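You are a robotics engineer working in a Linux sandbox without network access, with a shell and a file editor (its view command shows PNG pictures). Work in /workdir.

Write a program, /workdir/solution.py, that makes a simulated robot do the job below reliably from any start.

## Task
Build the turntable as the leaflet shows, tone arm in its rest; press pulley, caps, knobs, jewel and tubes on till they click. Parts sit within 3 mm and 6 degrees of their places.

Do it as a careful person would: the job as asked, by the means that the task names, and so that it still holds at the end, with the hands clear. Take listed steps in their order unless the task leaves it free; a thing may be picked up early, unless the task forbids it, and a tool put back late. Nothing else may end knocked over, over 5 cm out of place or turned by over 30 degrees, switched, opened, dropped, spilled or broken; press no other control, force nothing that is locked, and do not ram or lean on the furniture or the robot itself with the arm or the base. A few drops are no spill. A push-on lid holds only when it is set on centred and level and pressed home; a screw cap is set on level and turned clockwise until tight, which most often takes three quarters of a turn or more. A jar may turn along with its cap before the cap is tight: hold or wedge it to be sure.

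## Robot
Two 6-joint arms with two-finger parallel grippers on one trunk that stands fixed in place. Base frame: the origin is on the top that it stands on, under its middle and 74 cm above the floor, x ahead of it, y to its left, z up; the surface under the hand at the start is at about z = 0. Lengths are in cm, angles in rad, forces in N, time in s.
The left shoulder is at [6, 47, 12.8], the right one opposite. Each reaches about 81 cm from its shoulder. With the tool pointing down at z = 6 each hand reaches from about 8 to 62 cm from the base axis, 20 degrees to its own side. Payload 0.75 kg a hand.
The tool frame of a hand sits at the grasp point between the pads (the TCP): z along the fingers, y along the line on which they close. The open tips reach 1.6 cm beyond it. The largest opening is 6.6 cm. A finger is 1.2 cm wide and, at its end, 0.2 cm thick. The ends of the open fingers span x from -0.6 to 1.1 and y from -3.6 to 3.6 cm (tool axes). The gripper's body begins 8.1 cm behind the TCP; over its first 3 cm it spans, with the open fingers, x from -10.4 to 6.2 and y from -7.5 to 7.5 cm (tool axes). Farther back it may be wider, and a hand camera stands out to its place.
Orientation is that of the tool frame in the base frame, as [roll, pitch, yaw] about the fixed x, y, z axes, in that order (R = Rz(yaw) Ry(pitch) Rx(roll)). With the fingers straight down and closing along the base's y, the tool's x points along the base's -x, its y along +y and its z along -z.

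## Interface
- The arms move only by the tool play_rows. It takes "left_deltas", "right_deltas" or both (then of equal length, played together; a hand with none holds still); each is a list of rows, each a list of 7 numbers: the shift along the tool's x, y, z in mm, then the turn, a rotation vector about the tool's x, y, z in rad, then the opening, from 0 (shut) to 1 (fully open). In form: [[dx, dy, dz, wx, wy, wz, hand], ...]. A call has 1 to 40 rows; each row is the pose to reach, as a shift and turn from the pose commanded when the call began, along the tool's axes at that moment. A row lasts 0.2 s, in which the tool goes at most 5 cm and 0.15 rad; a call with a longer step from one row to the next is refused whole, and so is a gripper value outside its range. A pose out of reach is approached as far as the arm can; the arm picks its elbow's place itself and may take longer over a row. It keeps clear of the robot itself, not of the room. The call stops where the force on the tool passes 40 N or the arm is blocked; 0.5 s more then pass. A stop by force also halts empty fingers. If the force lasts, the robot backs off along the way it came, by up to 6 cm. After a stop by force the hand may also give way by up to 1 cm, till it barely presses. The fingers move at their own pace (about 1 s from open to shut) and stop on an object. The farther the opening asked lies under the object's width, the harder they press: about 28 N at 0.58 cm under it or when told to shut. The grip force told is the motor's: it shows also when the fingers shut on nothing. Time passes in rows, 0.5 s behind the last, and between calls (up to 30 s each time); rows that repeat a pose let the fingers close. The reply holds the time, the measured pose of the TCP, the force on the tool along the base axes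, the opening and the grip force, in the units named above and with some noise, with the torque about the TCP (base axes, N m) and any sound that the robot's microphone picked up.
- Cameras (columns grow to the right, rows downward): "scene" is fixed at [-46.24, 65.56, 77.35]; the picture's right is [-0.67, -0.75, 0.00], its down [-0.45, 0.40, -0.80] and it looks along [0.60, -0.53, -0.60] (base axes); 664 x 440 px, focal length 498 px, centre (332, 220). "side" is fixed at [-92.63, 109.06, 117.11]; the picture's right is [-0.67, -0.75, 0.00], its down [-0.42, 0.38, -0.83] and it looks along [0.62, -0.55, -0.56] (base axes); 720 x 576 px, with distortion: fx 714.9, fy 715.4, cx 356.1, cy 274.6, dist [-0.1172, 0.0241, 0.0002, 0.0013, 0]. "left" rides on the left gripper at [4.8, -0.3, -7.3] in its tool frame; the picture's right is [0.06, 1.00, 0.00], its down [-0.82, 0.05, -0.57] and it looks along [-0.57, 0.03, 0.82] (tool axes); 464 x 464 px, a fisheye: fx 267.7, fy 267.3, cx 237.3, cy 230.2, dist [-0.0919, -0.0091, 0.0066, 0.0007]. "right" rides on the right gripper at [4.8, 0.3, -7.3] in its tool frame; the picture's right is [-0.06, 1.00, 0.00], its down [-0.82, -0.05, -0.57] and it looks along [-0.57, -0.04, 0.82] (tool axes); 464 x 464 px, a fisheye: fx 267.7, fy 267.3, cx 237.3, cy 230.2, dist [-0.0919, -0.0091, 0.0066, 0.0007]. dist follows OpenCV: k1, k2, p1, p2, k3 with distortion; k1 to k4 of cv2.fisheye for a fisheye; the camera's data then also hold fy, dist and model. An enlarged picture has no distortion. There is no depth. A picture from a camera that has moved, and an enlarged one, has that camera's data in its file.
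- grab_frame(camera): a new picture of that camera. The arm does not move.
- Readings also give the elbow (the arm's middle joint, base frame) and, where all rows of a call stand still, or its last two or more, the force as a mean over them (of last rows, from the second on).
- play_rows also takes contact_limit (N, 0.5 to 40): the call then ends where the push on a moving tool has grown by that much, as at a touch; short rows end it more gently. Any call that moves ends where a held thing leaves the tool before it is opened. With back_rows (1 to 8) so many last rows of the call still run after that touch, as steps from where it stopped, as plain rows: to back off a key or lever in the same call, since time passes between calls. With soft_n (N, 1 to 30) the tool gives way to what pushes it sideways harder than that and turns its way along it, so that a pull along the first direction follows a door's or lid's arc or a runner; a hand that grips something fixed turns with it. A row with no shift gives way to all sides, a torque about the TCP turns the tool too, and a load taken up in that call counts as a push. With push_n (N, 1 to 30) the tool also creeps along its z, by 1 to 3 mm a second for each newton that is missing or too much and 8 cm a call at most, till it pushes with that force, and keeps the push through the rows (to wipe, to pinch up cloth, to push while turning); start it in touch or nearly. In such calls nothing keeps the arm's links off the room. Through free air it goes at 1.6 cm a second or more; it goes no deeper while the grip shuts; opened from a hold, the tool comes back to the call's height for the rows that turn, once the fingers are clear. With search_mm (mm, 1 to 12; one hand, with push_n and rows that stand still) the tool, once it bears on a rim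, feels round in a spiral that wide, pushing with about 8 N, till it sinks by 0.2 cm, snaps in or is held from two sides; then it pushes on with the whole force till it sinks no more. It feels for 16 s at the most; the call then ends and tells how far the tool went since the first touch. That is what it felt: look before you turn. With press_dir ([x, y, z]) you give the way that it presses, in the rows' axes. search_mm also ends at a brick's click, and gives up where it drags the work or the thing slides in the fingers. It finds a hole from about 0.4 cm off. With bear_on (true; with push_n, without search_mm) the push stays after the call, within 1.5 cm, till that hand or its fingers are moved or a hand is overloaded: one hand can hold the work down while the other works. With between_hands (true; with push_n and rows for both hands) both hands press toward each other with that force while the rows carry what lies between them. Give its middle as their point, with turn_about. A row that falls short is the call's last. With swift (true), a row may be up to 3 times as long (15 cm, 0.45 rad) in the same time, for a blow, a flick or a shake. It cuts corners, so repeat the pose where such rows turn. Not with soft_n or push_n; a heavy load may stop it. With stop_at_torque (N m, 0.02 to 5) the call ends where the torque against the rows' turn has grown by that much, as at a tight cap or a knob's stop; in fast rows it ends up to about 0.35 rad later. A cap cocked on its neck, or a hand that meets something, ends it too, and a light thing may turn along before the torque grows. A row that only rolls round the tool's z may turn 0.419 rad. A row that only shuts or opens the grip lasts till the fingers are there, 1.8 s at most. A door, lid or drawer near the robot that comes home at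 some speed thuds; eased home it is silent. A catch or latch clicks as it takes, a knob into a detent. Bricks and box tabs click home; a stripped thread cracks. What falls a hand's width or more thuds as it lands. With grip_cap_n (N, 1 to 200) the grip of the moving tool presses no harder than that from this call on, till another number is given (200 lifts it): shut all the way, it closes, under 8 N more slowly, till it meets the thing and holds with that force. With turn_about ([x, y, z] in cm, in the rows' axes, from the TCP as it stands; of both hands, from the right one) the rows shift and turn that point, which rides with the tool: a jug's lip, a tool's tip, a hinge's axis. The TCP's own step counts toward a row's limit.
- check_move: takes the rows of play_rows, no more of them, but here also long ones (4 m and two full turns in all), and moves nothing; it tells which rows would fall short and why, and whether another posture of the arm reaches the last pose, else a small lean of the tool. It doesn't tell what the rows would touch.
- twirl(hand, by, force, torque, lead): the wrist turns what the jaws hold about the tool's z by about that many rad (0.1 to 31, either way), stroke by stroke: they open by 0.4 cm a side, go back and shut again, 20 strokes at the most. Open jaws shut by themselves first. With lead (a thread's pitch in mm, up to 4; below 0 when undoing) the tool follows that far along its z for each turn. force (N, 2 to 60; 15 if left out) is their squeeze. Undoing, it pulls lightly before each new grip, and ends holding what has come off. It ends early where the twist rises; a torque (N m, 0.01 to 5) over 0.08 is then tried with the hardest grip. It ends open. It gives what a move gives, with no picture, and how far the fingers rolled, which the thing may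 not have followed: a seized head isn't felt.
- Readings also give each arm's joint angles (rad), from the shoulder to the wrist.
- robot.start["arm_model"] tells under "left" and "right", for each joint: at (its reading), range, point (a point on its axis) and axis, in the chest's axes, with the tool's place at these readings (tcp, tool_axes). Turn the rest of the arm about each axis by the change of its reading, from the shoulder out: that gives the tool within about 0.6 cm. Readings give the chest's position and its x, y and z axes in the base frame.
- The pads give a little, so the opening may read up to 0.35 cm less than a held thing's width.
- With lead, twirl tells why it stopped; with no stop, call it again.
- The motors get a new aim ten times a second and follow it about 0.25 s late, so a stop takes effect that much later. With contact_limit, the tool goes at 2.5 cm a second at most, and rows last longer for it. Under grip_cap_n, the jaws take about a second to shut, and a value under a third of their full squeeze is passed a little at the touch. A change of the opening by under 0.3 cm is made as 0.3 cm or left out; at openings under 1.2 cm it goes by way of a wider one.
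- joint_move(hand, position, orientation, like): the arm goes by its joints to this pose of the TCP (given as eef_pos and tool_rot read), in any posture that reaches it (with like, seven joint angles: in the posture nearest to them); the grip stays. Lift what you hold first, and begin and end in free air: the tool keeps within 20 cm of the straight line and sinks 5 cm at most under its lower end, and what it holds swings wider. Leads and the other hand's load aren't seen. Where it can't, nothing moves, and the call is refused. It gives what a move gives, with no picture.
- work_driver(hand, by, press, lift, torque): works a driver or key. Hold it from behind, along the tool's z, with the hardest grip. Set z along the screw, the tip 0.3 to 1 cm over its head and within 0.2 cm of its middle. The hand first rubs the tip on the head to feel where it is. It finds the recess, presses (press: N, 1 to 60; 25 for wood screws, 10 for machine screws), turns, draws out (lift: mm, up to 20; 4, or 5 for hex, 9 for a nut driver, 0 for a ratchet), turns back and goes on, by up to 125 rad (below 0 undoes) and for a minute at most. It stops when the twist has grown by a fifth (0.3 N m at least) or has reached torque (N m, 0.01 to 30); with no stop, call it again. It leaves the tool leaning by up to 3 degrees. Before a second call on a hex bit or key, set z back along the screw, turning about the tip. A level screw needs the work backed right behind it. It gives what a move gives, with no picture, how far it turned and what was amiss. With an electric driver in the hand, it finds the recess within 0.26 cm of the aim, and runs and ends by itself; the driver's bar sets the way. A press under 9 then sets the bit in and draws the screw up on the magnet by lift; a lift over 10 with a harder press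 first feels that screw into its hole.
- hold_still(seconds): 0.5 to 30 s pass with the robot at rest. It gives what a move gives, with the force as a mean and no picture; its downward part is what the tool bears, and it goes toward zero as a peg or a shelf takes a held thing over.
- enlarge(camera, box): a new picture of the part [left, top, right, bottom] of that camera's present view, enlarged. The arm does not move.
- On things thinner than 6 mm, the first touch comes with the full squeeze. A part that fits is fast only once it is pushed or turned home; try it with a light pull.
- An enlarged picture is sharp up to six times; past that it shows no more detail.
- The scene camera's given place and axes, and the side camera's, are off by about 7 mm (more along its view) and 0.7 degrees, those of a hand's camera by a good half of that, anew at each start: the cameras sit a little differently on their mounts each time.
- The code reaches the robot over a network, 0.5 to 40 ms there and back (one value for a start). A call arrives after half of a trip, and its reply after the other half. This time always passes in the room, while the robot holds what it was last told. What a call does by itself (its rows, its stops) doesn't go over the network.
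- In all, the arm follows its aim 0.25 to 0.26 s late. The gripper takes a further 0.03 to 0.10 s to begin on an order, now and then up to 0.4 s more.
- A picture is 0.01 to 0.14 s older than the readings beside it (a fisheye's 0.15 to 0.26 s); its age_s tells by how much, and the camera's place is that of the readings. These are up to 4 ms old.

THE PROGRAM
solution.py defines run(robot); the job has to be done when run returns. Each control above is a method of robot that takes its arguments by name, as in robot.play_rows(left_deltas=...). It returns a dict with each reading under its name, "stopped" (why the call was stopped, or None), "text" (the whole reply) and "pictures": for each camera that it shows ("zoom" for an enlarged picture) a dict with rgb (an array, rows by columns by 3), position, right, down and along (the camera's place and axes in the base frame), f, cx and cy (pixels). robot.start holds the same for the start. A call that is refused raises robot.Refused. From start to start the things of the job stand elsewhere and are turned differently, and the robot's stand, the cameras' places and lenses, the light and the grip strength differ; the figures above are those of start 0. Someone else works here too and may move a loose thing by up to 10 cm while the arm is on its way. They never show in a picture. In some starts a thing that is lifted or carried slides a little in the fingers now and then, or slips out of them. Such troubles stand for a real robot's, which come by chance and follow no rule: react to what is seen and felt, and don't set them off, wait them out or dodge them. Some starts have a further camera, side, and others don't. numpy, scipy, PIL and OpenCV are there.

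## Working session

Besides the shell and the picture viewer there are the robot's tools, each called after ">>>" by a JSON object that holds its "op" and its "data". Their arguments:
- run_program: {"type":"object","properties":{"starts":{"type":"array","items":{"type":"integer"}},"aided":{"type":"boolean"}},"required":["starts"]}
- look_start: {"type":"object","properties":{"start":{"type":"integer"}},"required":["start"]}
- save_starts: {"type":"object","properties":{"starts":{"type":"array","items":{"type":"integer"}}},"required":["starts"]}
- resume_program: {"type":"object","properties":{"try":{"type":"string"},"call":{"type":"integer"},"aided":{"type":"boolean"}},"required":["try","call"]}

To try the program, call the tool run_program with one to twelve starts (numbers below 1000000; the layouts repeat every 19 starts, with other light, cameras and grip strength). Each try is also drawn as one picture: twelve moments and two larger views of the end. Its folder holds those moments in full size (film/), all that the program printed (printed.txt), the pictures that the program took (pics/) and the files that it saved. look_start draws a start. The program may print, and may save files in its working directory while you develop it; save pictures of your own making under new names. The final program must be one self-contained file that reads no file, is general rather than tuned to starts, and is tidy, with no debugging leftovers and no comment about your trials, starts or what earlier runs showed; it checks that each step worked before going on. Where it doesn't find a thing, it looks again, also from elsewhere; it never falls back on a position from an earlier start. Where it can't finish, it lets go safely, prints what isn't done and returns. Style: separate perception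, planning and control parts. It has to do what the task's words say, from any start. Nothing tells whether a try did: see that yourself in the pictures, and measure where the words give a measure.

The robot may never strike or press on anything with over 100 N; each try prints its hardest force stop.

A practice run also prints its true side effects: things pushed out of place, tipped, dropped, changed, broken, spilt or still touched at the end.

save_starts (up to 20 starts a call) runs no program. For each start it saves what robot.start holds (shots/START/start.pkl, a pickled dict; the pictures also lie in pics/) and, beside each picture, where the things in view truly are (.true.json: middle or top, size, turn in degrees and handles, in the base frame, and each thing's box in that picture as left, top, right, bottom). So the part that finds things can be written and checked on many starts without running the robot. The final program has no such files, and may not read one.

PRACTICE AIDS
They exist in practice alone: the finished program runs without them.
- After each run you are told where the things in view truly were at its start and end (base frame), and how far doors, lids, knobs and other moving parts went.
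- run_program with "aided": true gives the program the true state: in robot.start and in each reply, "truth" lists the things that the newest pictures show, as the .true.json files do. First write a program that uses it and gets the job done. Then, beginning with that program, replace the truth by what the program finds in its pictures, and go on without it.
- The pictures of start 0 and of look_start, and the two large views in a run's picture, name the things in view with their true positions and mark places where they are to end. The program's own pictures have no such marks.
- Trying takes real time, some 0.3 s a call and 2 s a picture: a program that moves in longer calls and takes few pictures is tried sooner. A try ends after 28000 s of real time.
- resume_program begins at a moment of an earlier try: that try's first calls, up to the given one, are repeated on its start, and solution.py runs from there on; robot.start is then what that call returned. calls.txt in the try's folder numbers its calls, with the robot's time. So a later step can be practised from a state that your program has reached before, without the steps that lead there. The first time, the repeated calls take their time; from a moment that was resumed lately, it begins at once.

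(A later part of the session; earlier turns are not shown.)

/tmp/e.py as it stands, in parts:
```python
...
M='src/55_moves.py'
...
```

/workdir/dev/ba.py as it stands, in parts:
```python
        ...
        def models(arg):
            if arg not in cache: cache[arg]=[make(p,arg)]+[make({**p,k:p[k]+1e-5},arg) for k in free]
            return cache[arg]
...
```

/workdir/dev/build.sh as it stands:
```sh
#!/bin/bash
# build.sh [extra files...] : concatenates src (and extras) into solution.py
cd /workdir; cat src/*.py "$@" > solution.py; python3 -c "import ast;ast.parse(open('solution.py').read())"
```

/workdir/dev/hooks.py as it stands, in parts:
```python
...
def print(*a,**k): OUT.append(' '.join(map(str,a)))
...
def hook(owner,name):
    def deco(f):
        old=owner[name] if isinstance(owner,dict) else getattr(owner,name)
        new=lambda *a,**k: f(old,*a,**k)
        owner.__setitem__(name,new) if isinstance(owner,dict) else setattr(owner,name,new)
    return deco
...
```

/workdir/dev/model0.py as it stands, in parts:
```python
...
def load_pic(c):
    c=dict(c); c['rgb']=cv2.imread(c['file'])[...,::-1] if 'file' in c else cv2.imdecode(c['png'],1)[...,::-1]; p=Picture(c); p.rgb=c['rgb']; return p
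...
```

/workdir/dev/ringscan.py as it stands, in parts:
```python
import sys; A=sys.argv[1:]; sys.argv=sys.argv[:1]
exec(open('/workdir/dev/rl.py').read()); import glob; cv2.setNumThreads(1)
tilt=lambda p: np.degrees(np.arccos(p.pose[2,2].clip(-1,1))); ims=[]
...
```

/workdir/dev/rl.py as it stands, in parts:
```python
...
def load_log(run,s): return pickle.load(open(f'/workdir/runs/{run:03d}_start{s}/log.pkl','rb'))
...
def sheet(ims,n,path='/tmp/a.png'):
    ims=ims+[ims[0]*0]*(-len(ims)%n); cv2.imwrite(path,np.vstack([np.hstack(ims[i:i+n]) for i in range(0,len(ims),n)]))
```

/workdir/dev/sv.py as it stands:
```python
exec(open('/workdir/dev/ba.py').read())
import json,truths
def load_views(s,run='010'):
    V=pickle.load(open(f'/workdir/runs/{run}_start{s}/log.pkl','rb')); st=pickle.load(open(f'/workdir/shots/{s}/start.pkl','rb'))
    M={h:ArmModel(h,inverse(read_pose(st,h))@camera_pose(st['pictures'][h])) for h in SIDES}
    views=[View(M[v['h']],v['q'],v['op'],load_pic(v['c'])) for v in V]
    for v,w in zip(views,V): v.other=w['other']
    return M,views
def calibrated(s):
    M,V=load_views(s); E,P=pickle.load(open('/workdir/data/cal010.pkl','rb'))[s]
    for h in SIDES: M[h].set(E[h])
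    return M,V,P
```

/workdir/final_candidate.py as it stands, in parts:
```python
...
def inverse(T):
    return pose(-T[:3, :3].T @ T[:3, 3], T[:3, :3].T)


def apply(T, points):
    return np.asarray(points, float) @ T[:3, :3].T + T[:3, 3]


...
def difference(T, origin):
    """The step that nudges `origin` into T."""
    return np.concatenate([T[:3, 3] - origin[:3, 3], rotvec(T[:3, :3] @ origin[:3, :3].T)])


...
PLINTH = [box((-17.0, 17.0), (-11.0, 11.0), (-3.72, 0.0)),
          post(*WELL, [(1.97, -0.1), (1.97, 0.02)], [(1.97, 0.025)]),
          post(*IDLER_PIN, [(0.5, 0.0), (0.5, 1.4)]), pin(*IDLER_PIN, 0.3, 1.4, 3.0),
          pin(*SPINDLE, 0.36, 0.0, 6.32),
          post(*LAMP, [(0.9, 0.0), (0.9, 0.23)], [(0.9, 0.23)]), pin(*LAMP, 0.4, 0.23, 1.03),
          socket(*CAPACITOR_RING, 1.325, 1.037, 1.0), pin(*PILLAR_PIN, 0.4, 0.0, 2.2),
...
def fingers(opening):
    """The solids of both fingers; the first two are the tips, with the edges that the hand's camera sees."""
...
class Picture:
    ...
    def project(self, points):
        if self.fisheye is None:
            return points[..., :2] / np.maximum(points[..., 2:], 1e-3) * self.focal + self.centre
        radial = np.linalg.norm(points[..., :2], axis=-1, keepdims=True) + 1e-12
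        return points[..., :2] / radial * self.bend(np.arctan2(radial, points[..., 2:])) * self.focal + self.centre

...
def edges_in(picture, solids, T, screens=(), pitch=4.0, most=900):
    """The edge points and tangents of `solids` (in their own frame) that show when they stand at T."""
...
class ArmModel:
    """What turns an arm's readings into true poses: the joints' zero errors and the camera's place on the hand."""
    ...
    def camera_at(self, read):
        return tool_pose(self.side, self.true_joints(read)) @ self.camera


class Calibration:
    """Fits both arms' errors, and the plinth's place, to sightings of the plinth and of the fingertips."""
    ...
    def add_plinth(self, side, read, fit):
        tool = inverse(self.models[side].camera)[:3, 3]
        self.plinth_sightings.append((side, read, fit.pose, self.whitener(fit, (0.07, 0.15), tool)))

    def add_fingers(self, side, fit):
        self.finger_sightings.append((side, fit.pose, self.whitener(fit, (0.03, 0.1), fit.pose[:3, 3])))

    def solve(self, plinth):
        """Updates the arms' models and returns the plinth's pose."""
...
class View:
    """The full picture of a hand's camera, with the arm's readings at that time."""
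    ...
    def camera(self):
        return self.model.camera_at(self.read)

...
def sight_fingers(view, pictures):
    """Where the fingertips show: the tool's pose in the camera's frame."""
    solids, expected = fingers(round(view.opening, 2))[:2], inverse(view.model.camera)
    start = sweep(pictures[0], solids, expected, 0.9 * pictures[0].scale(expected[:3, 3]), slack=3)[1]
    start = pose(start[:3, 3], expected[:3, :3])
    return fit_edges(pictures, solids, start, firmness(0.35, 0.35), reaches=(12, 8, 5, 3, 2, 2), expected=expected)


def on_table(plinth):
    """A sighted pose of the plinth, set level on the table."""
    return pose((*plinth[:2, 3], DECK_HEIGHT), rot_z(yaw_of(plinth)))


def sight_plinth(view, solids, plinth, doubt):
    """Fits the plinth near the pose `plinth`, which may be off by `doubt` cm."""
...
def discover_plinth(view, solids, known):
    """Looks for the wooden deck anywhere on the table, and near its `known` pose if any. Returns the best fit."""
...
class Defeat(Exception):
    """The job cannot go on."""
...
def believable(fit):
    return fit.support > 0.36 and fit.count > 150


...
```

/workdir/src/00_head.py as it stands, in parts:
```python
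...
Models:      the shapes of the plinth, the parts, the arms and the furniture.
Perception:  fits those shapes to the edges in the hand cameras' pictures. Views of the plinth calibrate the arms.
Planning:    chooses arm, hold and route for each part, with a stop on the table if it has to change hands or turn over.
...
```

```bash
cd /workdir; cat > /tmp/lim.py <<'E'

@hook(Fitter,'insert')
def _(old,self,*a):
    try: return old(self,*a)
    except Trouble:
        DEV['bad']=DEV.get('bad',0)+1
        if DEV['bad']>0: raise Defeat('dev stop')
        raise
DEV['until']=3
E
dev/build.sh dev/hooks.py /tmp/lim.py; cat src/35_calibration.py; sed -n '/^class Approach/,/^class \|^def /p' src/55_moves.py
```

```text
# =============================================================================
# Perception: calibrating the joints' zeros and the hand cameras on the plinth
# =============================================================================

def firmness(shift, turn):
    """The information matrix of a pose known within `shift` cm and `turn` degrees (one value or three each)."""
    return np.diag(np.concatenate([np.broadcast_to(shift, 3), np.radians(np.broadcast_to(turn, 3))]) ** -2.0)


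def in_axes(rotation, information):
    """An information matrix re-expressed in the frame where its own axes are the columns of `rotation`."""
    turn = np.kron(np.eye(2), rotation)
    return turn @ information @ turn.T


def camera_pose(data):
    axes = np.stack([data["right"], data["down"], data["along"]], 1)
    return pose(data["position"], Rotation.from_matrix(axes).as_matrix())


def read_pose(reply, side):
    return pose(reply[f"{side}_eef_pos"], Rotation.from_euler("xyz", reply[f"{side}_tool_rot"]).as_matrix())


class ArmModel:
    """What turns an arm's readings into true poses: the joints' zero errors and the camera's place on the hand."""

    def __init__(self, side, nominal_camera):
        self.side = side
        self.nominal_camera = nominal_camera
        self.set(np.zeros(12))

    def set(self, errors):
        self.errors = errors
        self.camera = nudged(self.nominal_camera, errors[6:])

    def true_joints(self, read):
        return read + self.errors[:6]

    def read_joints(self, true):
        return true - self.errors[:6]

    def camera_at(self, read):
        return tool_pose(self.side, self.true_joints(read)) @ self.camera


class Calibration:
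    """Fits both arms' errors, and the plinth's place, to sightings of the plinth and of the fingertips."""

    SPREAD = np.concatenate([np.radians([1.2, 0.7, 0.8, 2.5, 1.3, 3.5]), [0.35] * 3, np.radians([0.35] * 3)])

    def __init__(self, models):
        self.models = models
        self.plinth_sightings, self.finger_sightings = [], []

    @staticmethod
    def whitener(fit, play, pivot):
        """Scales a fit's miss to standard deviations, given `play` (cm, degrees) of the pose about `pivot`."""
        lever = np.eye(6)
        lever[:3, 3:] = np.cross(fit.pose[:3, 3] - pivot, np.eye(3))
        spread = 6 * np.linalg.inv(fit.information + firmness(20, 40))
        spread += lever @ np.linalg.inv(firmness(*play)) @ lever.T
        return np.linalg.cholesky(np.linalg.inv(spread)).T

    def add_plinth(self, side, read, fit):
        tool = inverse(self.models[side].camera)[:3, 3]
        self.plinth_sightings.append((side, read, fit.pose, self.whitener(fit, (0.07, 0.15), tool)))

    def add_fingers(self, side, fit):
        self.finger_sightings.append((side, fit.pose, self.whitener(fit, (0.03, 0.1), fit.pose[:3, 3])))

    def solve(self, plinth):
        """Updates the arms' models and returns the plinth's pose."""
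        def unpack(x):
            for side, errors in zip(SIDES, x[4:].reshape(2, 12)):
                self.models[side].set(errors * self.SPREAD)
            return pose((x[0], x[1], DECK_HEIGHT + 0.1 * x[3]), rot_z(x[2]))

        def misses(x):
            at = unpack(x)
            seen = [scale @ difference(sighted, inverse(self.models[side].camera_at(read)) @ at)
                    for side, read, sighted, scale in self.plinth_sightings]
            held = [scale @ difference(sighted, inverse(self.models[side].camera))
                    for side, sighted, scale in self.finger_sightings]
            return np.concatenate([x[3:], *seen, *held])

        start = np.concatenate([plinth[:2, 3], [yaw_of(plinth), 0.0],
                                *[self.models[side].errors / self.SPREAD for side in SIDES]])
        return unpack(least_squares(misses, start, loss="soft_l1", f_scale=2.5, max_nfev=12).x)


class Approach:
    """The straight way down of a held part to the pose `at`, turned as little as can be from how it is held now."""

    def __init__(self, at, load, tool):
        now, turns = (tool @ load.pose)[:3, :3], load.kind.turns
        options = [at[:3, :3] @ rot_z(2 * math.pi * k / turns) for k in range(turns)]
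        options = options or [turn_between(now[:, 2], at[:3, 2]) @ now]
        self.home = pose(at[:3, 3], max(options, key=lambda rotation: np.trace(rotation @ now.T)))
        self.held = load.pose

    def tool(self, height):
        """The tool's pose with the part so high above its home."""
        return shifted(self.home, UP * height) @ inverse(self.held)

    def foot(self, tool):
        return (tool @ self.held)[:3, 3]

    def height(self, tool):
        return self.foot(tool)[2] - self.home[2, 3]
```

>>> {"op": "run_program", "data": {"starts": [110], "aided": true}}

```text
start 110: the program ran to its end; ended at 369 s after 173 calls; force stops 0; side effects: none; picture: runs/052_start110/film.png
truly, at the start (base frame, cm): turntable plinth middle [30.7, -12.9, 5.5], turned 92.0 degrees; motor middle [2.9, 25.9, 2.3], turned 86.0 degrees; idler wheel middle [13.5, 5.2, 0.5], turned -79.0 degrees; thrust bearing middle [27.5, 36.7, 0.6], turned -47.0 degrees; drive drum middle [13.4, 16.1, 1.3], turned 117.0 degrees; platter middle [38.8, 21.1, 1.9], turned -12.0 degrees; counterweight middle [21.7, -40.8, 0.7], turned -88.0 degrees; arm rest middle [45.8, -29.1, 2.9], turned -42.0 degrees; arm pillar middle [33.5, -56.2, 2.9], turned -6.0 degrees; capacitor middle [42.8, -64.7, 1.9], turned -170.0 degrees; tone arm middle [33.6, -35.0, 1.6], turned -88.0 degrees; motor pulley middle [32.0, -41.1, 0.7], turned -46.0 degrees; idler cap middle [26.8, -40.7, 0.6], turned -77.0 degrees; spindle cap middle [27.4, -54.6, 0.7], turned 123.0 degrees; lamp jewel middle [18.8, -45.9, 0.7], turned 52.0 degrees; plain knob middle [34.7, -49.3, 0.9], turned 173.0 degrees
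truly, at the end (base frame, cm): turntable plinth middle [30.7, -12.9, 5.5], turned 92.0 degrees; motor middle [11.1, -6.4, 2.3], turned 102.0 degrees; idler wheel middle [13.5, 5.2, 0.5], turned -79.0 degrees; thrust bearing middle [27.5, 36.7, 0.6], turned -47.0 degrees; drive drum middle [13.4, 16.1, 1.3], turned 117.0 degrees; platter middle [38.8, 21.1, 1.9], turned -12.0 degrees; counterweight middle [21.7, -40.8, 0.7], turned -88.0 degrees; arm rest middle [45.8, -29.1, 2.9], turned -42.0 degrees; arm pillar middle [33.5, -56.2, 2.9], turned -6.0 degrees; capacitor middle [42.8, -64.7, 1.9], turned -170.0 degrees; tone arm middle [33.6, -35.0, 1.6], turned -88.0 degrees; motor pulley middle [32.0, -41.1, 0.7], turned -46.0 degrees; idler cap middle [26.8, -40.7, 0.6], turned -77.0 degrees; spindle cap middle [27.4, -54.6, 0.7], turned 123.0 degrees; lamp jewel middle [18.8, -45.9, 0.7], turned 52.0 degrees; plain knob middle [34.7, -49.3, 0.9], turned 173.0 degrees
Not done: motor, motor pulley, idler wheel, thrust bearing, drive drum, idler cap, lamp jewel, knob, knob, knob, capacitor, tube, tube, tube, platter,
```

```bash
cd /workdir; cp final_candidate.py solution.py; cut -c1-200 runs/052_start110/dev.txt | head -50
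```

```text
  hint tube t90 [38.6, -42.6, 1.1]  e0.26 c0.76 g0.87=0.46 call 47
  verdict 1 tube t90 [38.9, -42.1, 1.0]  0.55 0.21 call 57
  verdict 2 tube t90 [38.9, -42.1, 1.0]  0.5 0.17 call 60
  verdict 3 tube t90 [38.7, -42.1, 1.0]  0.49 0.15 call 63
  verdict 3 tube t90 [38.7, -42.1, 1.0]  0.49 0.15 call 63
 search survey 20 -> [] calls 61
0 motor call 63
 move  left 0 0 up relay [3.07, 26.14, 2.36] cost 2.15 cpu 3
 hover 0.55 [3.09, 25.67, 2.19]
 held 0.39 [-0.03, -0.11, 0.16] [-1.0, 1.0, 0.0]
 move  right 0 0 up seat [10.86, -7.03, 2.3] cost 1.15 cpu 0
 hover 0.63 [11.02, -6.31, 2.25]
 hover 0.24 [11.03, -7.27, 2.3]
 held 0.53 [-0.04, 0.17, -0.14] [0.0, 1.0, -0.0]
 down [-0.03, -0.01, 2.72] [1.94, 0.83, 0.66, 0.67, 0.66, 0.66] [0.08, 0.11]
 held 0.55 [0.0, 0.01, -0.04] [-0.0, -0.0, 0.0]
 down [0.06, 0.02, 2.69] [1.98, 0.98, 0.68, 0.7, 0.69, 0.69] [0.07, 0.12]
 held 0.55 [0.01, 0.0, -0.02] [-0.0, 0.0, 0.0]
 down [-0.05, 0.02, 2.81] [1.97, 1.03, 0.76, 0.73, 0.74, 0.74, 0.73] [0.08, 0.06]
 held 0.55 [0.01, -0.0, -0.01] [0.0, 0.0, -0.0]
 down [0.02, 0.01, 2.78] [1.98, 0.98, 0.68, 0.68, 0.68, 0.68] [-0.04, 0.09]
 held 0.54 [0.01, 0.0, -0.0] [-0.0, 0.0, 0.0]
 down [-0.02, -0.0, 2.85] [1.97, 0.99, 0.67, 0.71, 0.71, 0.71] [0.09, 0.13]
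 held 0.54 [0.01, -0.0, 0.01] [0.0, 0.0, -0.0]
 down [0.22, 0.03, 2.92] [1.96, 0.92, 0.72, 0.73, 0.73, 0.72] [0.05, 0.0]
 held 0.54 [0.01, -0.0, -0.01] [0.0, 0.0, -0.0]
 down [0.01, -0.01, 2.75] [2.01, 1.02, 0.73, 0.75, 0.74, 0.73] [0.08, 0.22]
Stopped: dev stop.
 held 0.49 [-0.02, -0.01, 0.03] [0.0, 0.0, -0.0]
rss MB 368
Not done: motor, motor pulley, idler wheel, thrust bearing, drive drum, idler cap, lamp jewel, knob, knob, knob, capacitor, tube, tube, tube, platter, spindle cap, arm rest, arm pillar, tone arm, coun
```

```bash
cd /workdir; cat > dev/cal.py <<'E'
exec(open('/workdir/dev/rl.py').read())
np.set_printoptions(suppress=True,linewidth=200)
def replay(L,verbose=False):
    "re-run the calibration on the logged views"
    looks=[l for l in L if l['what']=='look' and l['phase']=='calibrate']; M={}
    for l in looks: M.setdefault(l['view']['h'],ArmModel(l['view']['h'],l['view']['nominal']))
    cal=Calibration(M); plinth=None; good=collections.Counter(); V=[]; F=[]
    for l in looks:
        d=l['view']; v=View(M[d['h']],d['q'],d['op'],load_pic(d['c'])); V.append(v)
        if plinth is None:
            fit=discover_plinth(v,PLINTH,None)
            if not believable(fit): continue
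            plinth=on_table(v.camera@fit.pose)
        else:
            if not good[v.side]: f=sight_fingers(v,[v.picture]); cal.add_fingers(v.side,f); F.append((v,f))
            fit=sight_plinth(v,PLINTH,plinth,2.0 if good[v.side]>1 else 6.0)
            if not believable(fit): continue
            good[v.side]+=1
        cal.add_plinth(v.side,v.read,fit); plinth=cal.solve(plinth)
        if verbose: print(v.side,round(fit.support,2),fit.count,(v.model.errors/Calibration.SPREAD).round(1))
    return cal,plinth,V,F
def draw_fingers(v,f):
    im=cv2.resize(np.clip(v.picture.rgb[...,::-1]*1.5,0,255).astype(np.uint8),None,fx=1.5,fy=1.5); S=fingers(round(v.opening,2))[:2]
    for u in (v.picture.project(apply(f.pose,edges_in(v.picture,S,f.pose)[0]))+.5)*1.5-.5: cv2.circle(im,tuple(u.round().astype(int).tolist()),1,(0,0,255),-1)
    return im[220:]
E
cat > /tmp/c1.py <<'E'
exec(open('/workdir/dev/cal.py').read())
cal,plinth,V,F=replay(load_log(52,110),True)
for side,read,sighted,scale in cal.plinth_sightings: print(side,(scale@difference(sighted,inverse(cal.models[side].camera_at(read))@plinth)).round(1))
for side,sighted,scale in cal.finger_sightings: print('fingers',side,(scale@difference(sighted,inverse(cal.models[side].camera))).round(1))
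for v,f in F: print(v.side,f.support,difference(inverse(f.pose),v.model.nominal_camera).round(3))
sheet([draw_fingers(v,f) for v,f in F],2)
E
python3 /tmp/c1.py
```

```text
left 0.4 723 [ 0.  -0.3 -0.4 -0.7 -0.3 -0.4 -0.1 -0.  -0.1  0.1 -0.1 -0. ]
left 0.46 866 [-0.  -0.1 -0.1 -1.4 -1.4 -0.2  1.5 -0.5  0.4  0.   0.   0.2]
left 0.5 661 [ 0.  -1.4  1.1 -1.5 -1.7 -0.3  1.4 -0.5 -0.1 -1.3  1.7  0.4]
left 0.5 746 [ 0.  -1.7  1.2 -1.5 -1.4 -0.4  1.6 -0.5 -0.4 -1.2  1.6  0.5]
left 0.5 689 [ 0.  -1.5  0.9 -1.5 -1.3 -0.4  1.7 -0.5 -0.5 -1.2  1.7  0.5]
left 0.57 854 [ 0.  -1.5  0.9 -1.5 -1.2 -0.3  1.8 -0.4 -0.7 -1.2  1.4  0.5]
right 0.42 673 [-0.2 -1.  -0.5 -1.1  1.3 -1.2  1.   0.5  0.1  0.   0.3 -0.3]
right 0.43 667 [ 0.2 -1.2 -0.3 -1.   0.9 -1.   0.8  0.5 -0.4  1.1  3.1 -0.4]
right 0.45 646 [ 0.5 -1.1 -0.4 -1.1  1.1 -0.9  0.8  0.5 -0.4  1.1  3.2 -0.4]
right 0.54 610 [ 0.5 -1.  -0.  -1.1  0.8 -0.9  0.9  0.5 -0.7  1.2  2.8 -0.5]
right 0.48 884 [ 0.5 -0.8 -0.2 -1.1  1.  -0.9  1.   0.5 -0.9  1.1  2.7 -0.6]
left [-0.1 -0.6 -0.2 -0.6 -0.  -0.7]
left [-1.5  1.3  2.   0.4  1.   0.1]
left [-0.2  0.   0.3  0.6  0.2  0.3]
left [-0.3  1.   0.7  0.8 -0.   0. ]
left [-0.3  0.4  0.7  1.   0.3  0.6]
left [-0.2  0.2  0.2  1.7  0.1  0.6]
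right [ 0.4  0.3  1.   0.3 -0.7 -0.3]
right [ 0.6  1.   0.5  0.6 -0.4 -0.2]
right [ 0.2  1.   0.5  0.9 -0.6  0.2]
right [ 1.  -0.9  0.   1.6 -0.2 -0.1]
right [-0.3  0.3  0.4  0.8 -0.2 -1. ]
fingers left [ 1.1 -1.1 -3.2  0.2  0.2  0.2]
fingers right [-0.7 -0.5 -2.2  0.4 -0.3 -0.1]
left 0.5483488425214214 [ 0.521 -0.177  0.221 -0.    -0.001  0.001]
right 0.5051982884111734 [ 0.343  0.178  0.09  -0.     0.    -0.   ]
```

View /tmp/a.png

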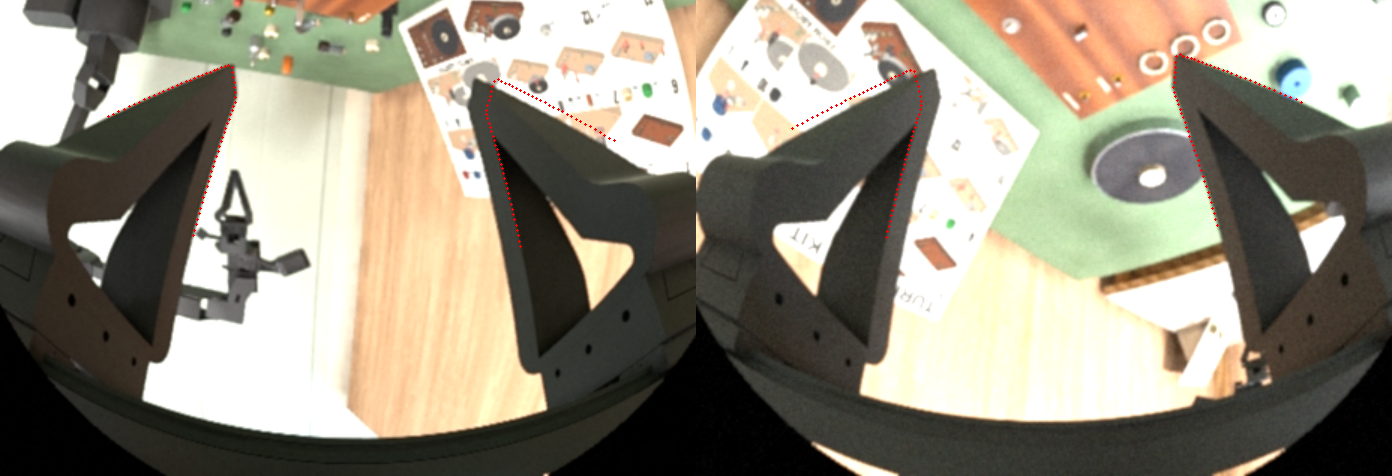

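```bash
cd /workdir && wc -l src/*.py && grep -n "def sight_fingers" -A70 src/38_view.py && cat dev/cal.py && cat /tmp/c1.py
```

```text
    27 src/00_head.py
   280 src/10_geometry.py
   290 src/15_kit.py
    75 src/18_arm.py
    28 src/20_hand.py
   171 src/22_room.py
   193 src/30_picture.py
    91 src/35_calibration.py
   218 src/38_view.py
   312 src/39_parts.py
   223 src/50_routes.py
   309 src/55_moves.py
   165 src/60_control.py
   101 src/65_rig.py
   223 src/70_scout.py
   272 src/80_fitter.py
    17 src/90_run.py
  2995 total
126:def sight_fingers(view, pictures):
127-    """Where the fingertips show: the tool's pose in the camera's frame."""
128-    solids, expected = fingers(round(view.opening, 2))[:2], inverse(view.model.camera)
129-    start = sweep(pictures[0], solids, expected, 0.9 * pictures[0].scale(expected[:3, 3]), slack=3)[1]
130-    start = pose(start[:3, 3], expected[:3, :3])
131-    return fit_edges(pictures, solids, start, firmness(0.35, 0.35), reaches=(12, 8, 5, 3, 2, 2), expected=expected)
132-
133-
134-def on_table(plinth):
135-    """A sighted pose of the plinth, set level on the table."""
136-    return pose((*plinth[:2, 3], DECK_HEIGHT), rot_z(yaw_of(plinth)))
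137-
138-
139-def sight_plinth(view, solids, plinth, doubt):
140-    """Fits the plinth near the pose `plinth`, which may be off by `doubt` cm."""
141-    picture, screens = view.picture, [view.hand]
142-    expected = inverse(view.camera) @ plinth
143-    pixels = doubt * picture.scale(expected[:3, 3])
144-    starts = [expected @ pose(rotation=rot_z(turn))
145-              for turn in np.radians([0, -3, 3, -6, 6]) if abs(turn) < 0.04 * doubt]
146-    swept = sorted((sweep(picture, solids, start, pixels, screens, slack=3) for start in starts), key=lambda s: -s[0])
147-    fits = [fit_edges([picture], solids, start, firmness(doubt, 1.5 * doubt), screens, (10, 8, 6, 4, 3, 2, 2))
148-            for _, start in swept[:2]]
149-    return max(fits, key=lambda fit: fit.support)
150-
151-
152-def sight_seat(view, solids, plinth, seat, screens):
153-    """Fits the plinth from close by, where it is known within a few millimetres. Returns its pose and the fit."""
154-    local = pose((*seat.place, 0.0))
155-    solids, back = moved(solids, inverse(local)), inverse(view.camera)
156-    expected = back @ plinth @ local
157-    prior = in_axes(back[:3, :3], firmness((0.7, 0.7, 0.25), (0.3, 0.3, 1.5)))
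158-    start = sweep(view.picture, solids, expected, 1.2 * view.picture.scale(expected[:3, 3]), screens, slack=3)[1]
159-    fits = [fit_edges([view.picture], solids, at, prior, screens, (*wide, 10, 7, 5, 3, 2, 2), expected)
160-            for at, wide in ((start, ()), (start, (16,)), (expected, ()))]
161-    fit = max(fits, key=lambda fit: fit.support)
162-    return view.camera @ fit.pose @ inverse(local), fit
163-
164-
165-def discover_plinth(view, solids, known):
166-    """Looks for the wooden deck anywhere on the table, and near its `known` pose if any. Returns the best fit."""
167-    def deck(x, y):
168-        out = np.maximum(np.abs(x) - 17, np.abs(y) - 11)
169-        return (out < 0) - 0.5 * ((out > 0) & (out < 4))
170-
171-    grid = level_grid(((-6.0, 66.0), (-50.0, 50.0)), 0.5, DECK_HEIGHT)
172-    wood = np.where(view.hues(view.picture)[..., 0] > 0.45, 1.0, -1.0 * ~view.odd)
173-    at = best_placing(view.sample(wood * view.clear, grid), grid, deck, np.radians(np.arange(0, 180, 4)))[1]
174-    fits = [sight_plinth(view, solids, at @ pose(rotation=rot_z(turn)), 3.0) for turn in (0, math.pi)]
175-    if known is not None:
176-        fits.append(sight_plinth(view, solids, known, 11.0))
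177-    return max(fits, key=lambda fit: fit.support)
178-
179-
180-def sight_stand(views, rough, others):
181-    """The pose of the leaflet's stand on which these views agree. Each of them may be off by some millimetres."""
182-    prior, view_doubt = firmness((2.0, 2.0, 0.2), (0.2, 0.2, 4.0)), np.linalg.inv(firmness(0.3, 0.5))
183-    total, pull = prior, np.zeros(6)
184-    for view in views:
185-        picture, back, screens = view.picture, inverse(view.camera), view.screens(others)
186-        expected = back @ rough
187-        start = sweep(picture, [LEAFLET_STAND], expected, 3.0 * picture.scale(expected[:3, 3]), screens, slack=3)[1]
188-        fit = fit_edges([picture], [LEAFLET_STAND], start, in_axes(back[:3, :3], prior), screens,
189-                        (12, 8, 5, 3, 2), expected)
190-        if fit.support > 0.5:
191-            information = in_axes(view.camera[:3, :3], fit.information)
192-            weight = information @ np.linalg.inv(np.eye(6) + view_doubt @ information)
193-            total, pull = total + weight, pull + weight @ difference(view.camera @ fit.pose, rough)
194-    return nudged(rough, np.linalg.solve(total, pull) * [1, 1, 0, 0, 0, 1])
195-
196-
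exec(open('/workdir/dev/rl.py').read())
np.set_printoptions(suppress=True,linewidth=200)
def replay(L,verbose=False):
    "re-run the calibration on the logged views"
    looks=[l for l in L if l['what']=='look' and l['phase']=='calibrate']; M={}
    for l in looks: M.setdefault(l['view']['h'],ArmModel(l['view']['h'],l['view']['nominal']))
    cal=Calibration(M); plinth=None; good=collections.Counter(); V=[]; F=[]
    for l in looks:
        d=l['view']; v=View(M[d['h']],d['q'],d['op'],load_pic(d['c'])); V.append(v)
        if plinth is None:
            fit=discover_plinth(v,PLINTH,None)
            if not believable(fit): continue
            plinth=on_table(v.camera@fit.pose)
        else:
            if not good[v.side]: f=sight_fingers(v,[v.picture]); cal.add_fingers(v.side,f); F.append((v,f))
            fit=sight_plinth(v,PLINTH,plinth,2.0 if good[v.side]>1 else 6.0)
            if not believable(fit): continue
            good[v.side]+=1
        cal.add_plinth(v.side,v.read,fit); plinth=cal.solve(plinth)
        if verbose: print(v.side,round(fit.support,2),fit.count,(v.model.errors/Calibration.SPREAD).round(1))
    return cal,plinth,V,F
def draw_fingers(v,f):
    im=cv2.resize(np.clip(v.picture.rgb[...,::-1]*1.5,0,255).astype(np.uint8),None,fx=1.5,fy=1.5); S=fingers(round(v.opening,2))[:2]
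    for u in (v.picture.project(apply(f.pose,edges_in(v.picture,S,f.pose)[0]))+.5)*1.5-.5: cv2.circle(im,tuple(u.round().astype(int).tolist()),1,(0,0,255),-1)
    return im[220:]
exec(open('/workdir/dev/cal.py').read())
cal,plinth,V,F=replay(load_log(52,110),True)
for side,read,sighted,scale in cal.plinth_sightings: print(side,(scale@difference(sighted,inverse(cal.models[side].camera_at(read))@plinth)).round(1))
for side,sighted,scale in cal.finger_sightings: print('fingers',side,(scale@difference(sighted,inverse(cal.models[side].camera))).round(1))
for v,f in F: print(v.side,f.support,difference(inverse(f.pose),v.model.nominal_camera).round(3))
sheet([draw_fingers(v,f) for v,f in F],2)
```

```bash
cd /workdir && cat src/35_calibration.py && grep -n "def calibrate" -B2 -A70 src/70_scout.py
```

```text
# =============================================================================
# Perception: calibrating the joints' zeros and the hand cameras on the plinth
# =============================================================================

def firmness(shift, turn):
    """The information matrix of a pose known within `shift` cm and `turn` degrees (one value or three each)."""
    return np.diag(np.concatenate([np.broadcast_to(shift, 3), np.radians(np.broadcast_to(turn, 3))]) ** -2.0)


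def in_axes(rotation, information):
    """An information matrix re-expressed in the frame where its own axes are the columns of `rotation`."""
    turn = np.kron(np.eye(2), rotation)
    return turn @ information @ turn.T


def camera_pose(data):
    axes = np.stack([data["right"], data["down"], data["along"]], 1)
    return pose(data["position"], Rotation.from_matrix(axes).as_matrix())


def read_pose(reply, side):
    return pose(reply[f"{side}_eef_pos"], Rotation.from_euler("xyz", reply[f"{side}_tool_rot"]).as_matrix())


class ArmModel:
    """What turns an arm's readings into true poses: the joints' zero errors and the camera's place on the hand."""

    def __init__(self, side, nominal_camera):
        self.side = side
        self.nominal_camera = nominal_camera
        self.set(np.zeros(12))

    def set(self, errors):
        self.errors = errors
        self.camera = nudged(self.nominal_camera, errors[6:])

    def true_joints(self, read):
        return read + self.errors[:6]

    def read_joints(self, true):
        return true - self.errors[:6]

    def camera_at(self, read):
        return tool_pose(self.side, self.true_joints(read)) @ self.camera


class Calibration:
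    """Fits both arms' errors, and the plinth's place, to sightings of the plinth and of the fingertips."""

    SPREAD = np.concatenate([np.radians([1.2, 0.7, 0.8, 2.5, 1.3, 3.5]), [0.35] * 3, np.radians([0.35] * 3)])

    def __init__(self, models):
        self.models = models
        self.plinth_sightings, self.finger_sightings = [], []

    @staticmethod
    def whitener(fit, play, pivot):
        """Scales a fit's miss to standard deviations, given `play` (cm, degrees) of the pose about `pivot`."""
        lever = np.eye(6)
        lever[:3, 3:] = np.cross(fit.pose[:3, 3] - pivot, np.eye(3))
        spread = 6 * np.linalg.inv(fit.information + firmness(20, 40))
        spread += lever @ np.linalg.inv(firmness(*play)) @ lever.T
        return np.linalg.cholesky(np.linalg.inv(spread)).T

    def add_plinth(self, side, read, fit):
        tool = inverse(self.models[side].camera)[:3, 3]
        self.plinth_sightings.append((side, read, fit.pose, self.whitener(fit, (0.07, 0.15), tool)))

    def add_fingers(self, side, fit):
        self.finger_sightings.append((side, fit.pose, self.whitener(fit, (0.03, 0.1), fit.pose[:3, 3])))

    def solve(self, plinth):
        """Updates the arms' models and returns the plinth's pose."""
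        def unpack(x):
            for side, errors in zip(SIDES, x[4:].reshape(2, 12)):
                self.models[side].set(errors * self.SPREAD)
            return pose((x[0], x[1], DECK_HEIGHT + 0.1 * x[3]), rot_z(x[2]))

        def misses(x):
            at = unpack(x)
            seen = [scale @ difference(sighted, inverse(self.models[side].camera_at(read)) @ at)
                    for side, read, sighted, scale in self.plinth_sightings]
            held = [scale @ difference(sighted, inverse(self.models[side].camera))
                    for side, sighted, scale in self.finger_sightings]
            return np.concatenate([x[3:], *seen, *held])

        start = np.concatenate([plinth[:2, 3], [yaw_of(plinth), 0.0],
                                *[self.models[side].errors / self.SPREAD for side in SIDES]])
        return unpack(least_squares(misses, start, loss="soft_l1", f_scale=2.5, max_nfev=12).x)


40-        raise Defeat("the plinth is not to be found")
41-
42:    def calibrate(self):
43-        """Looks at the plinth in several postures of each arm, and maps the table from the same views."""
44-        view, fit = self.find_plinth()
45-        views = [view]
46-        self.learn(view, fit)
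47-        for side in sorted(SIDES, key=lambda side: side != view.side):
48-            good = 0
49-            for view in filter(None, (self.look_from(side, q) for q in self.postures_to_calibrate(side))):
50-                views.append(view)
51-                if not good:
52-                    self.calibration.add_fingers(side, sight_fingers(view, [view.picture]))
53-                fit = sight_plinth(view, PLINTH, self.world.plinth, 2.0 if good > 1 else 6.0)
54-                if believable(fit):
55-                    self.learn(view, fit)
56-                    good += 1
57-                if good == 5:
58-                    break
59-            if good < 3:
60-                raise Defeat(f"the {side} camera does not make out the plinth")
61-        map_table(self.world, views)
62-        return views
63-
64-    def learn(self, view, fit):
65-        self.calibration.add_plinth(view.side, view.read, fit)
66-        self.world.plinth = self.calibration.solve(self.world.plinth)
67-
68-    def postures_to_calibrate(self, side):
69-        """Joint angles that show the plinth, each as unlike those before as can be."""
70-        options = viewpoints(self.rig.obstacles(side), self.rig.models[side].camera, self.world.plinth[:3, 3],
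71-                             (26.0, 36.0), (0.0, 0.2, 0.4, 0.6, 0.8), (0, 75, -75, 150, -150))
72-        options = sorted(options, key=lambda q: abs(q[5]) + q[1])
73-        return [options[i] for i in spread_out([q * [2, 2, 2, 1, 2, 0.6] for q in options], 9)]
74-
75-    def search(self, wanted, ways, coverage, looks, views=None):
76-        """Looks over the table till no part of the wanted kinds is missing. Returns whether that came about.
77-        `ways` gives the postures to expect. If earlier `views` are given, the table is mapped further, too."""
78-        rig = self.rig
79-        for _ in range(looks):
80-            choice = coverage.best_view(self.last_view, {side: rig.obstacles(side) for side in SIDES},
81-                                        {side: rig.scenery(side) for side in SIDES})
82-            if view := choice and self.look_from(*choice):
83-                unknown = self.examine(view, ways)
84-                coverage.strike(view, self.in_view(view), unknown)
85-                if views is not None:
86-                    views.append(view)
87-                    map_table(self.world, views)
88-                self.follow_hints()
89-            if not set(wanted) & set(self.world.missing()):
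90-                return True
91-        return False
92-
93-    def survey(self):
94-        """Calibrates the arms and finds the parts of the kit."""
95-        views, coverage = self.calibrate(), Coverage(self.world)
96-        if not self.search(KINDS, as_packed, coverage, 8, views):
97-            self.search(KINDS, as_fallen, coverage, 16, views)
98-        self.act_on_hunches()
99-
100-    def find_again(self, kind, about):
101-        """Looks for a part that was last known near `about`: nearby first, then on the turntable, then everywhere.
102-        If that is in vain, all is gone over again in case the part leans on something."""
103-        first_looks = 1 if self.world.beyond_deck(about) < 0.0 else 2
104-        for ways in (as_fallen, as_propped):
105-            nearby = Coverage(self.world, about)
106-            for stage, (coverage, looks) in enumerate([(nearby, first_looks), (nearby, 8), (Coverage(self.world), 16)]):
107-                if self.search([kind], ways, coverage, looks) or self.search_tiles(kind, ways, about, stage):
108-                    break
109-            self.act_on_hunches()
110-            if kind not in self.world.missing():
111-                return
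112-        self.world.missed = []
```

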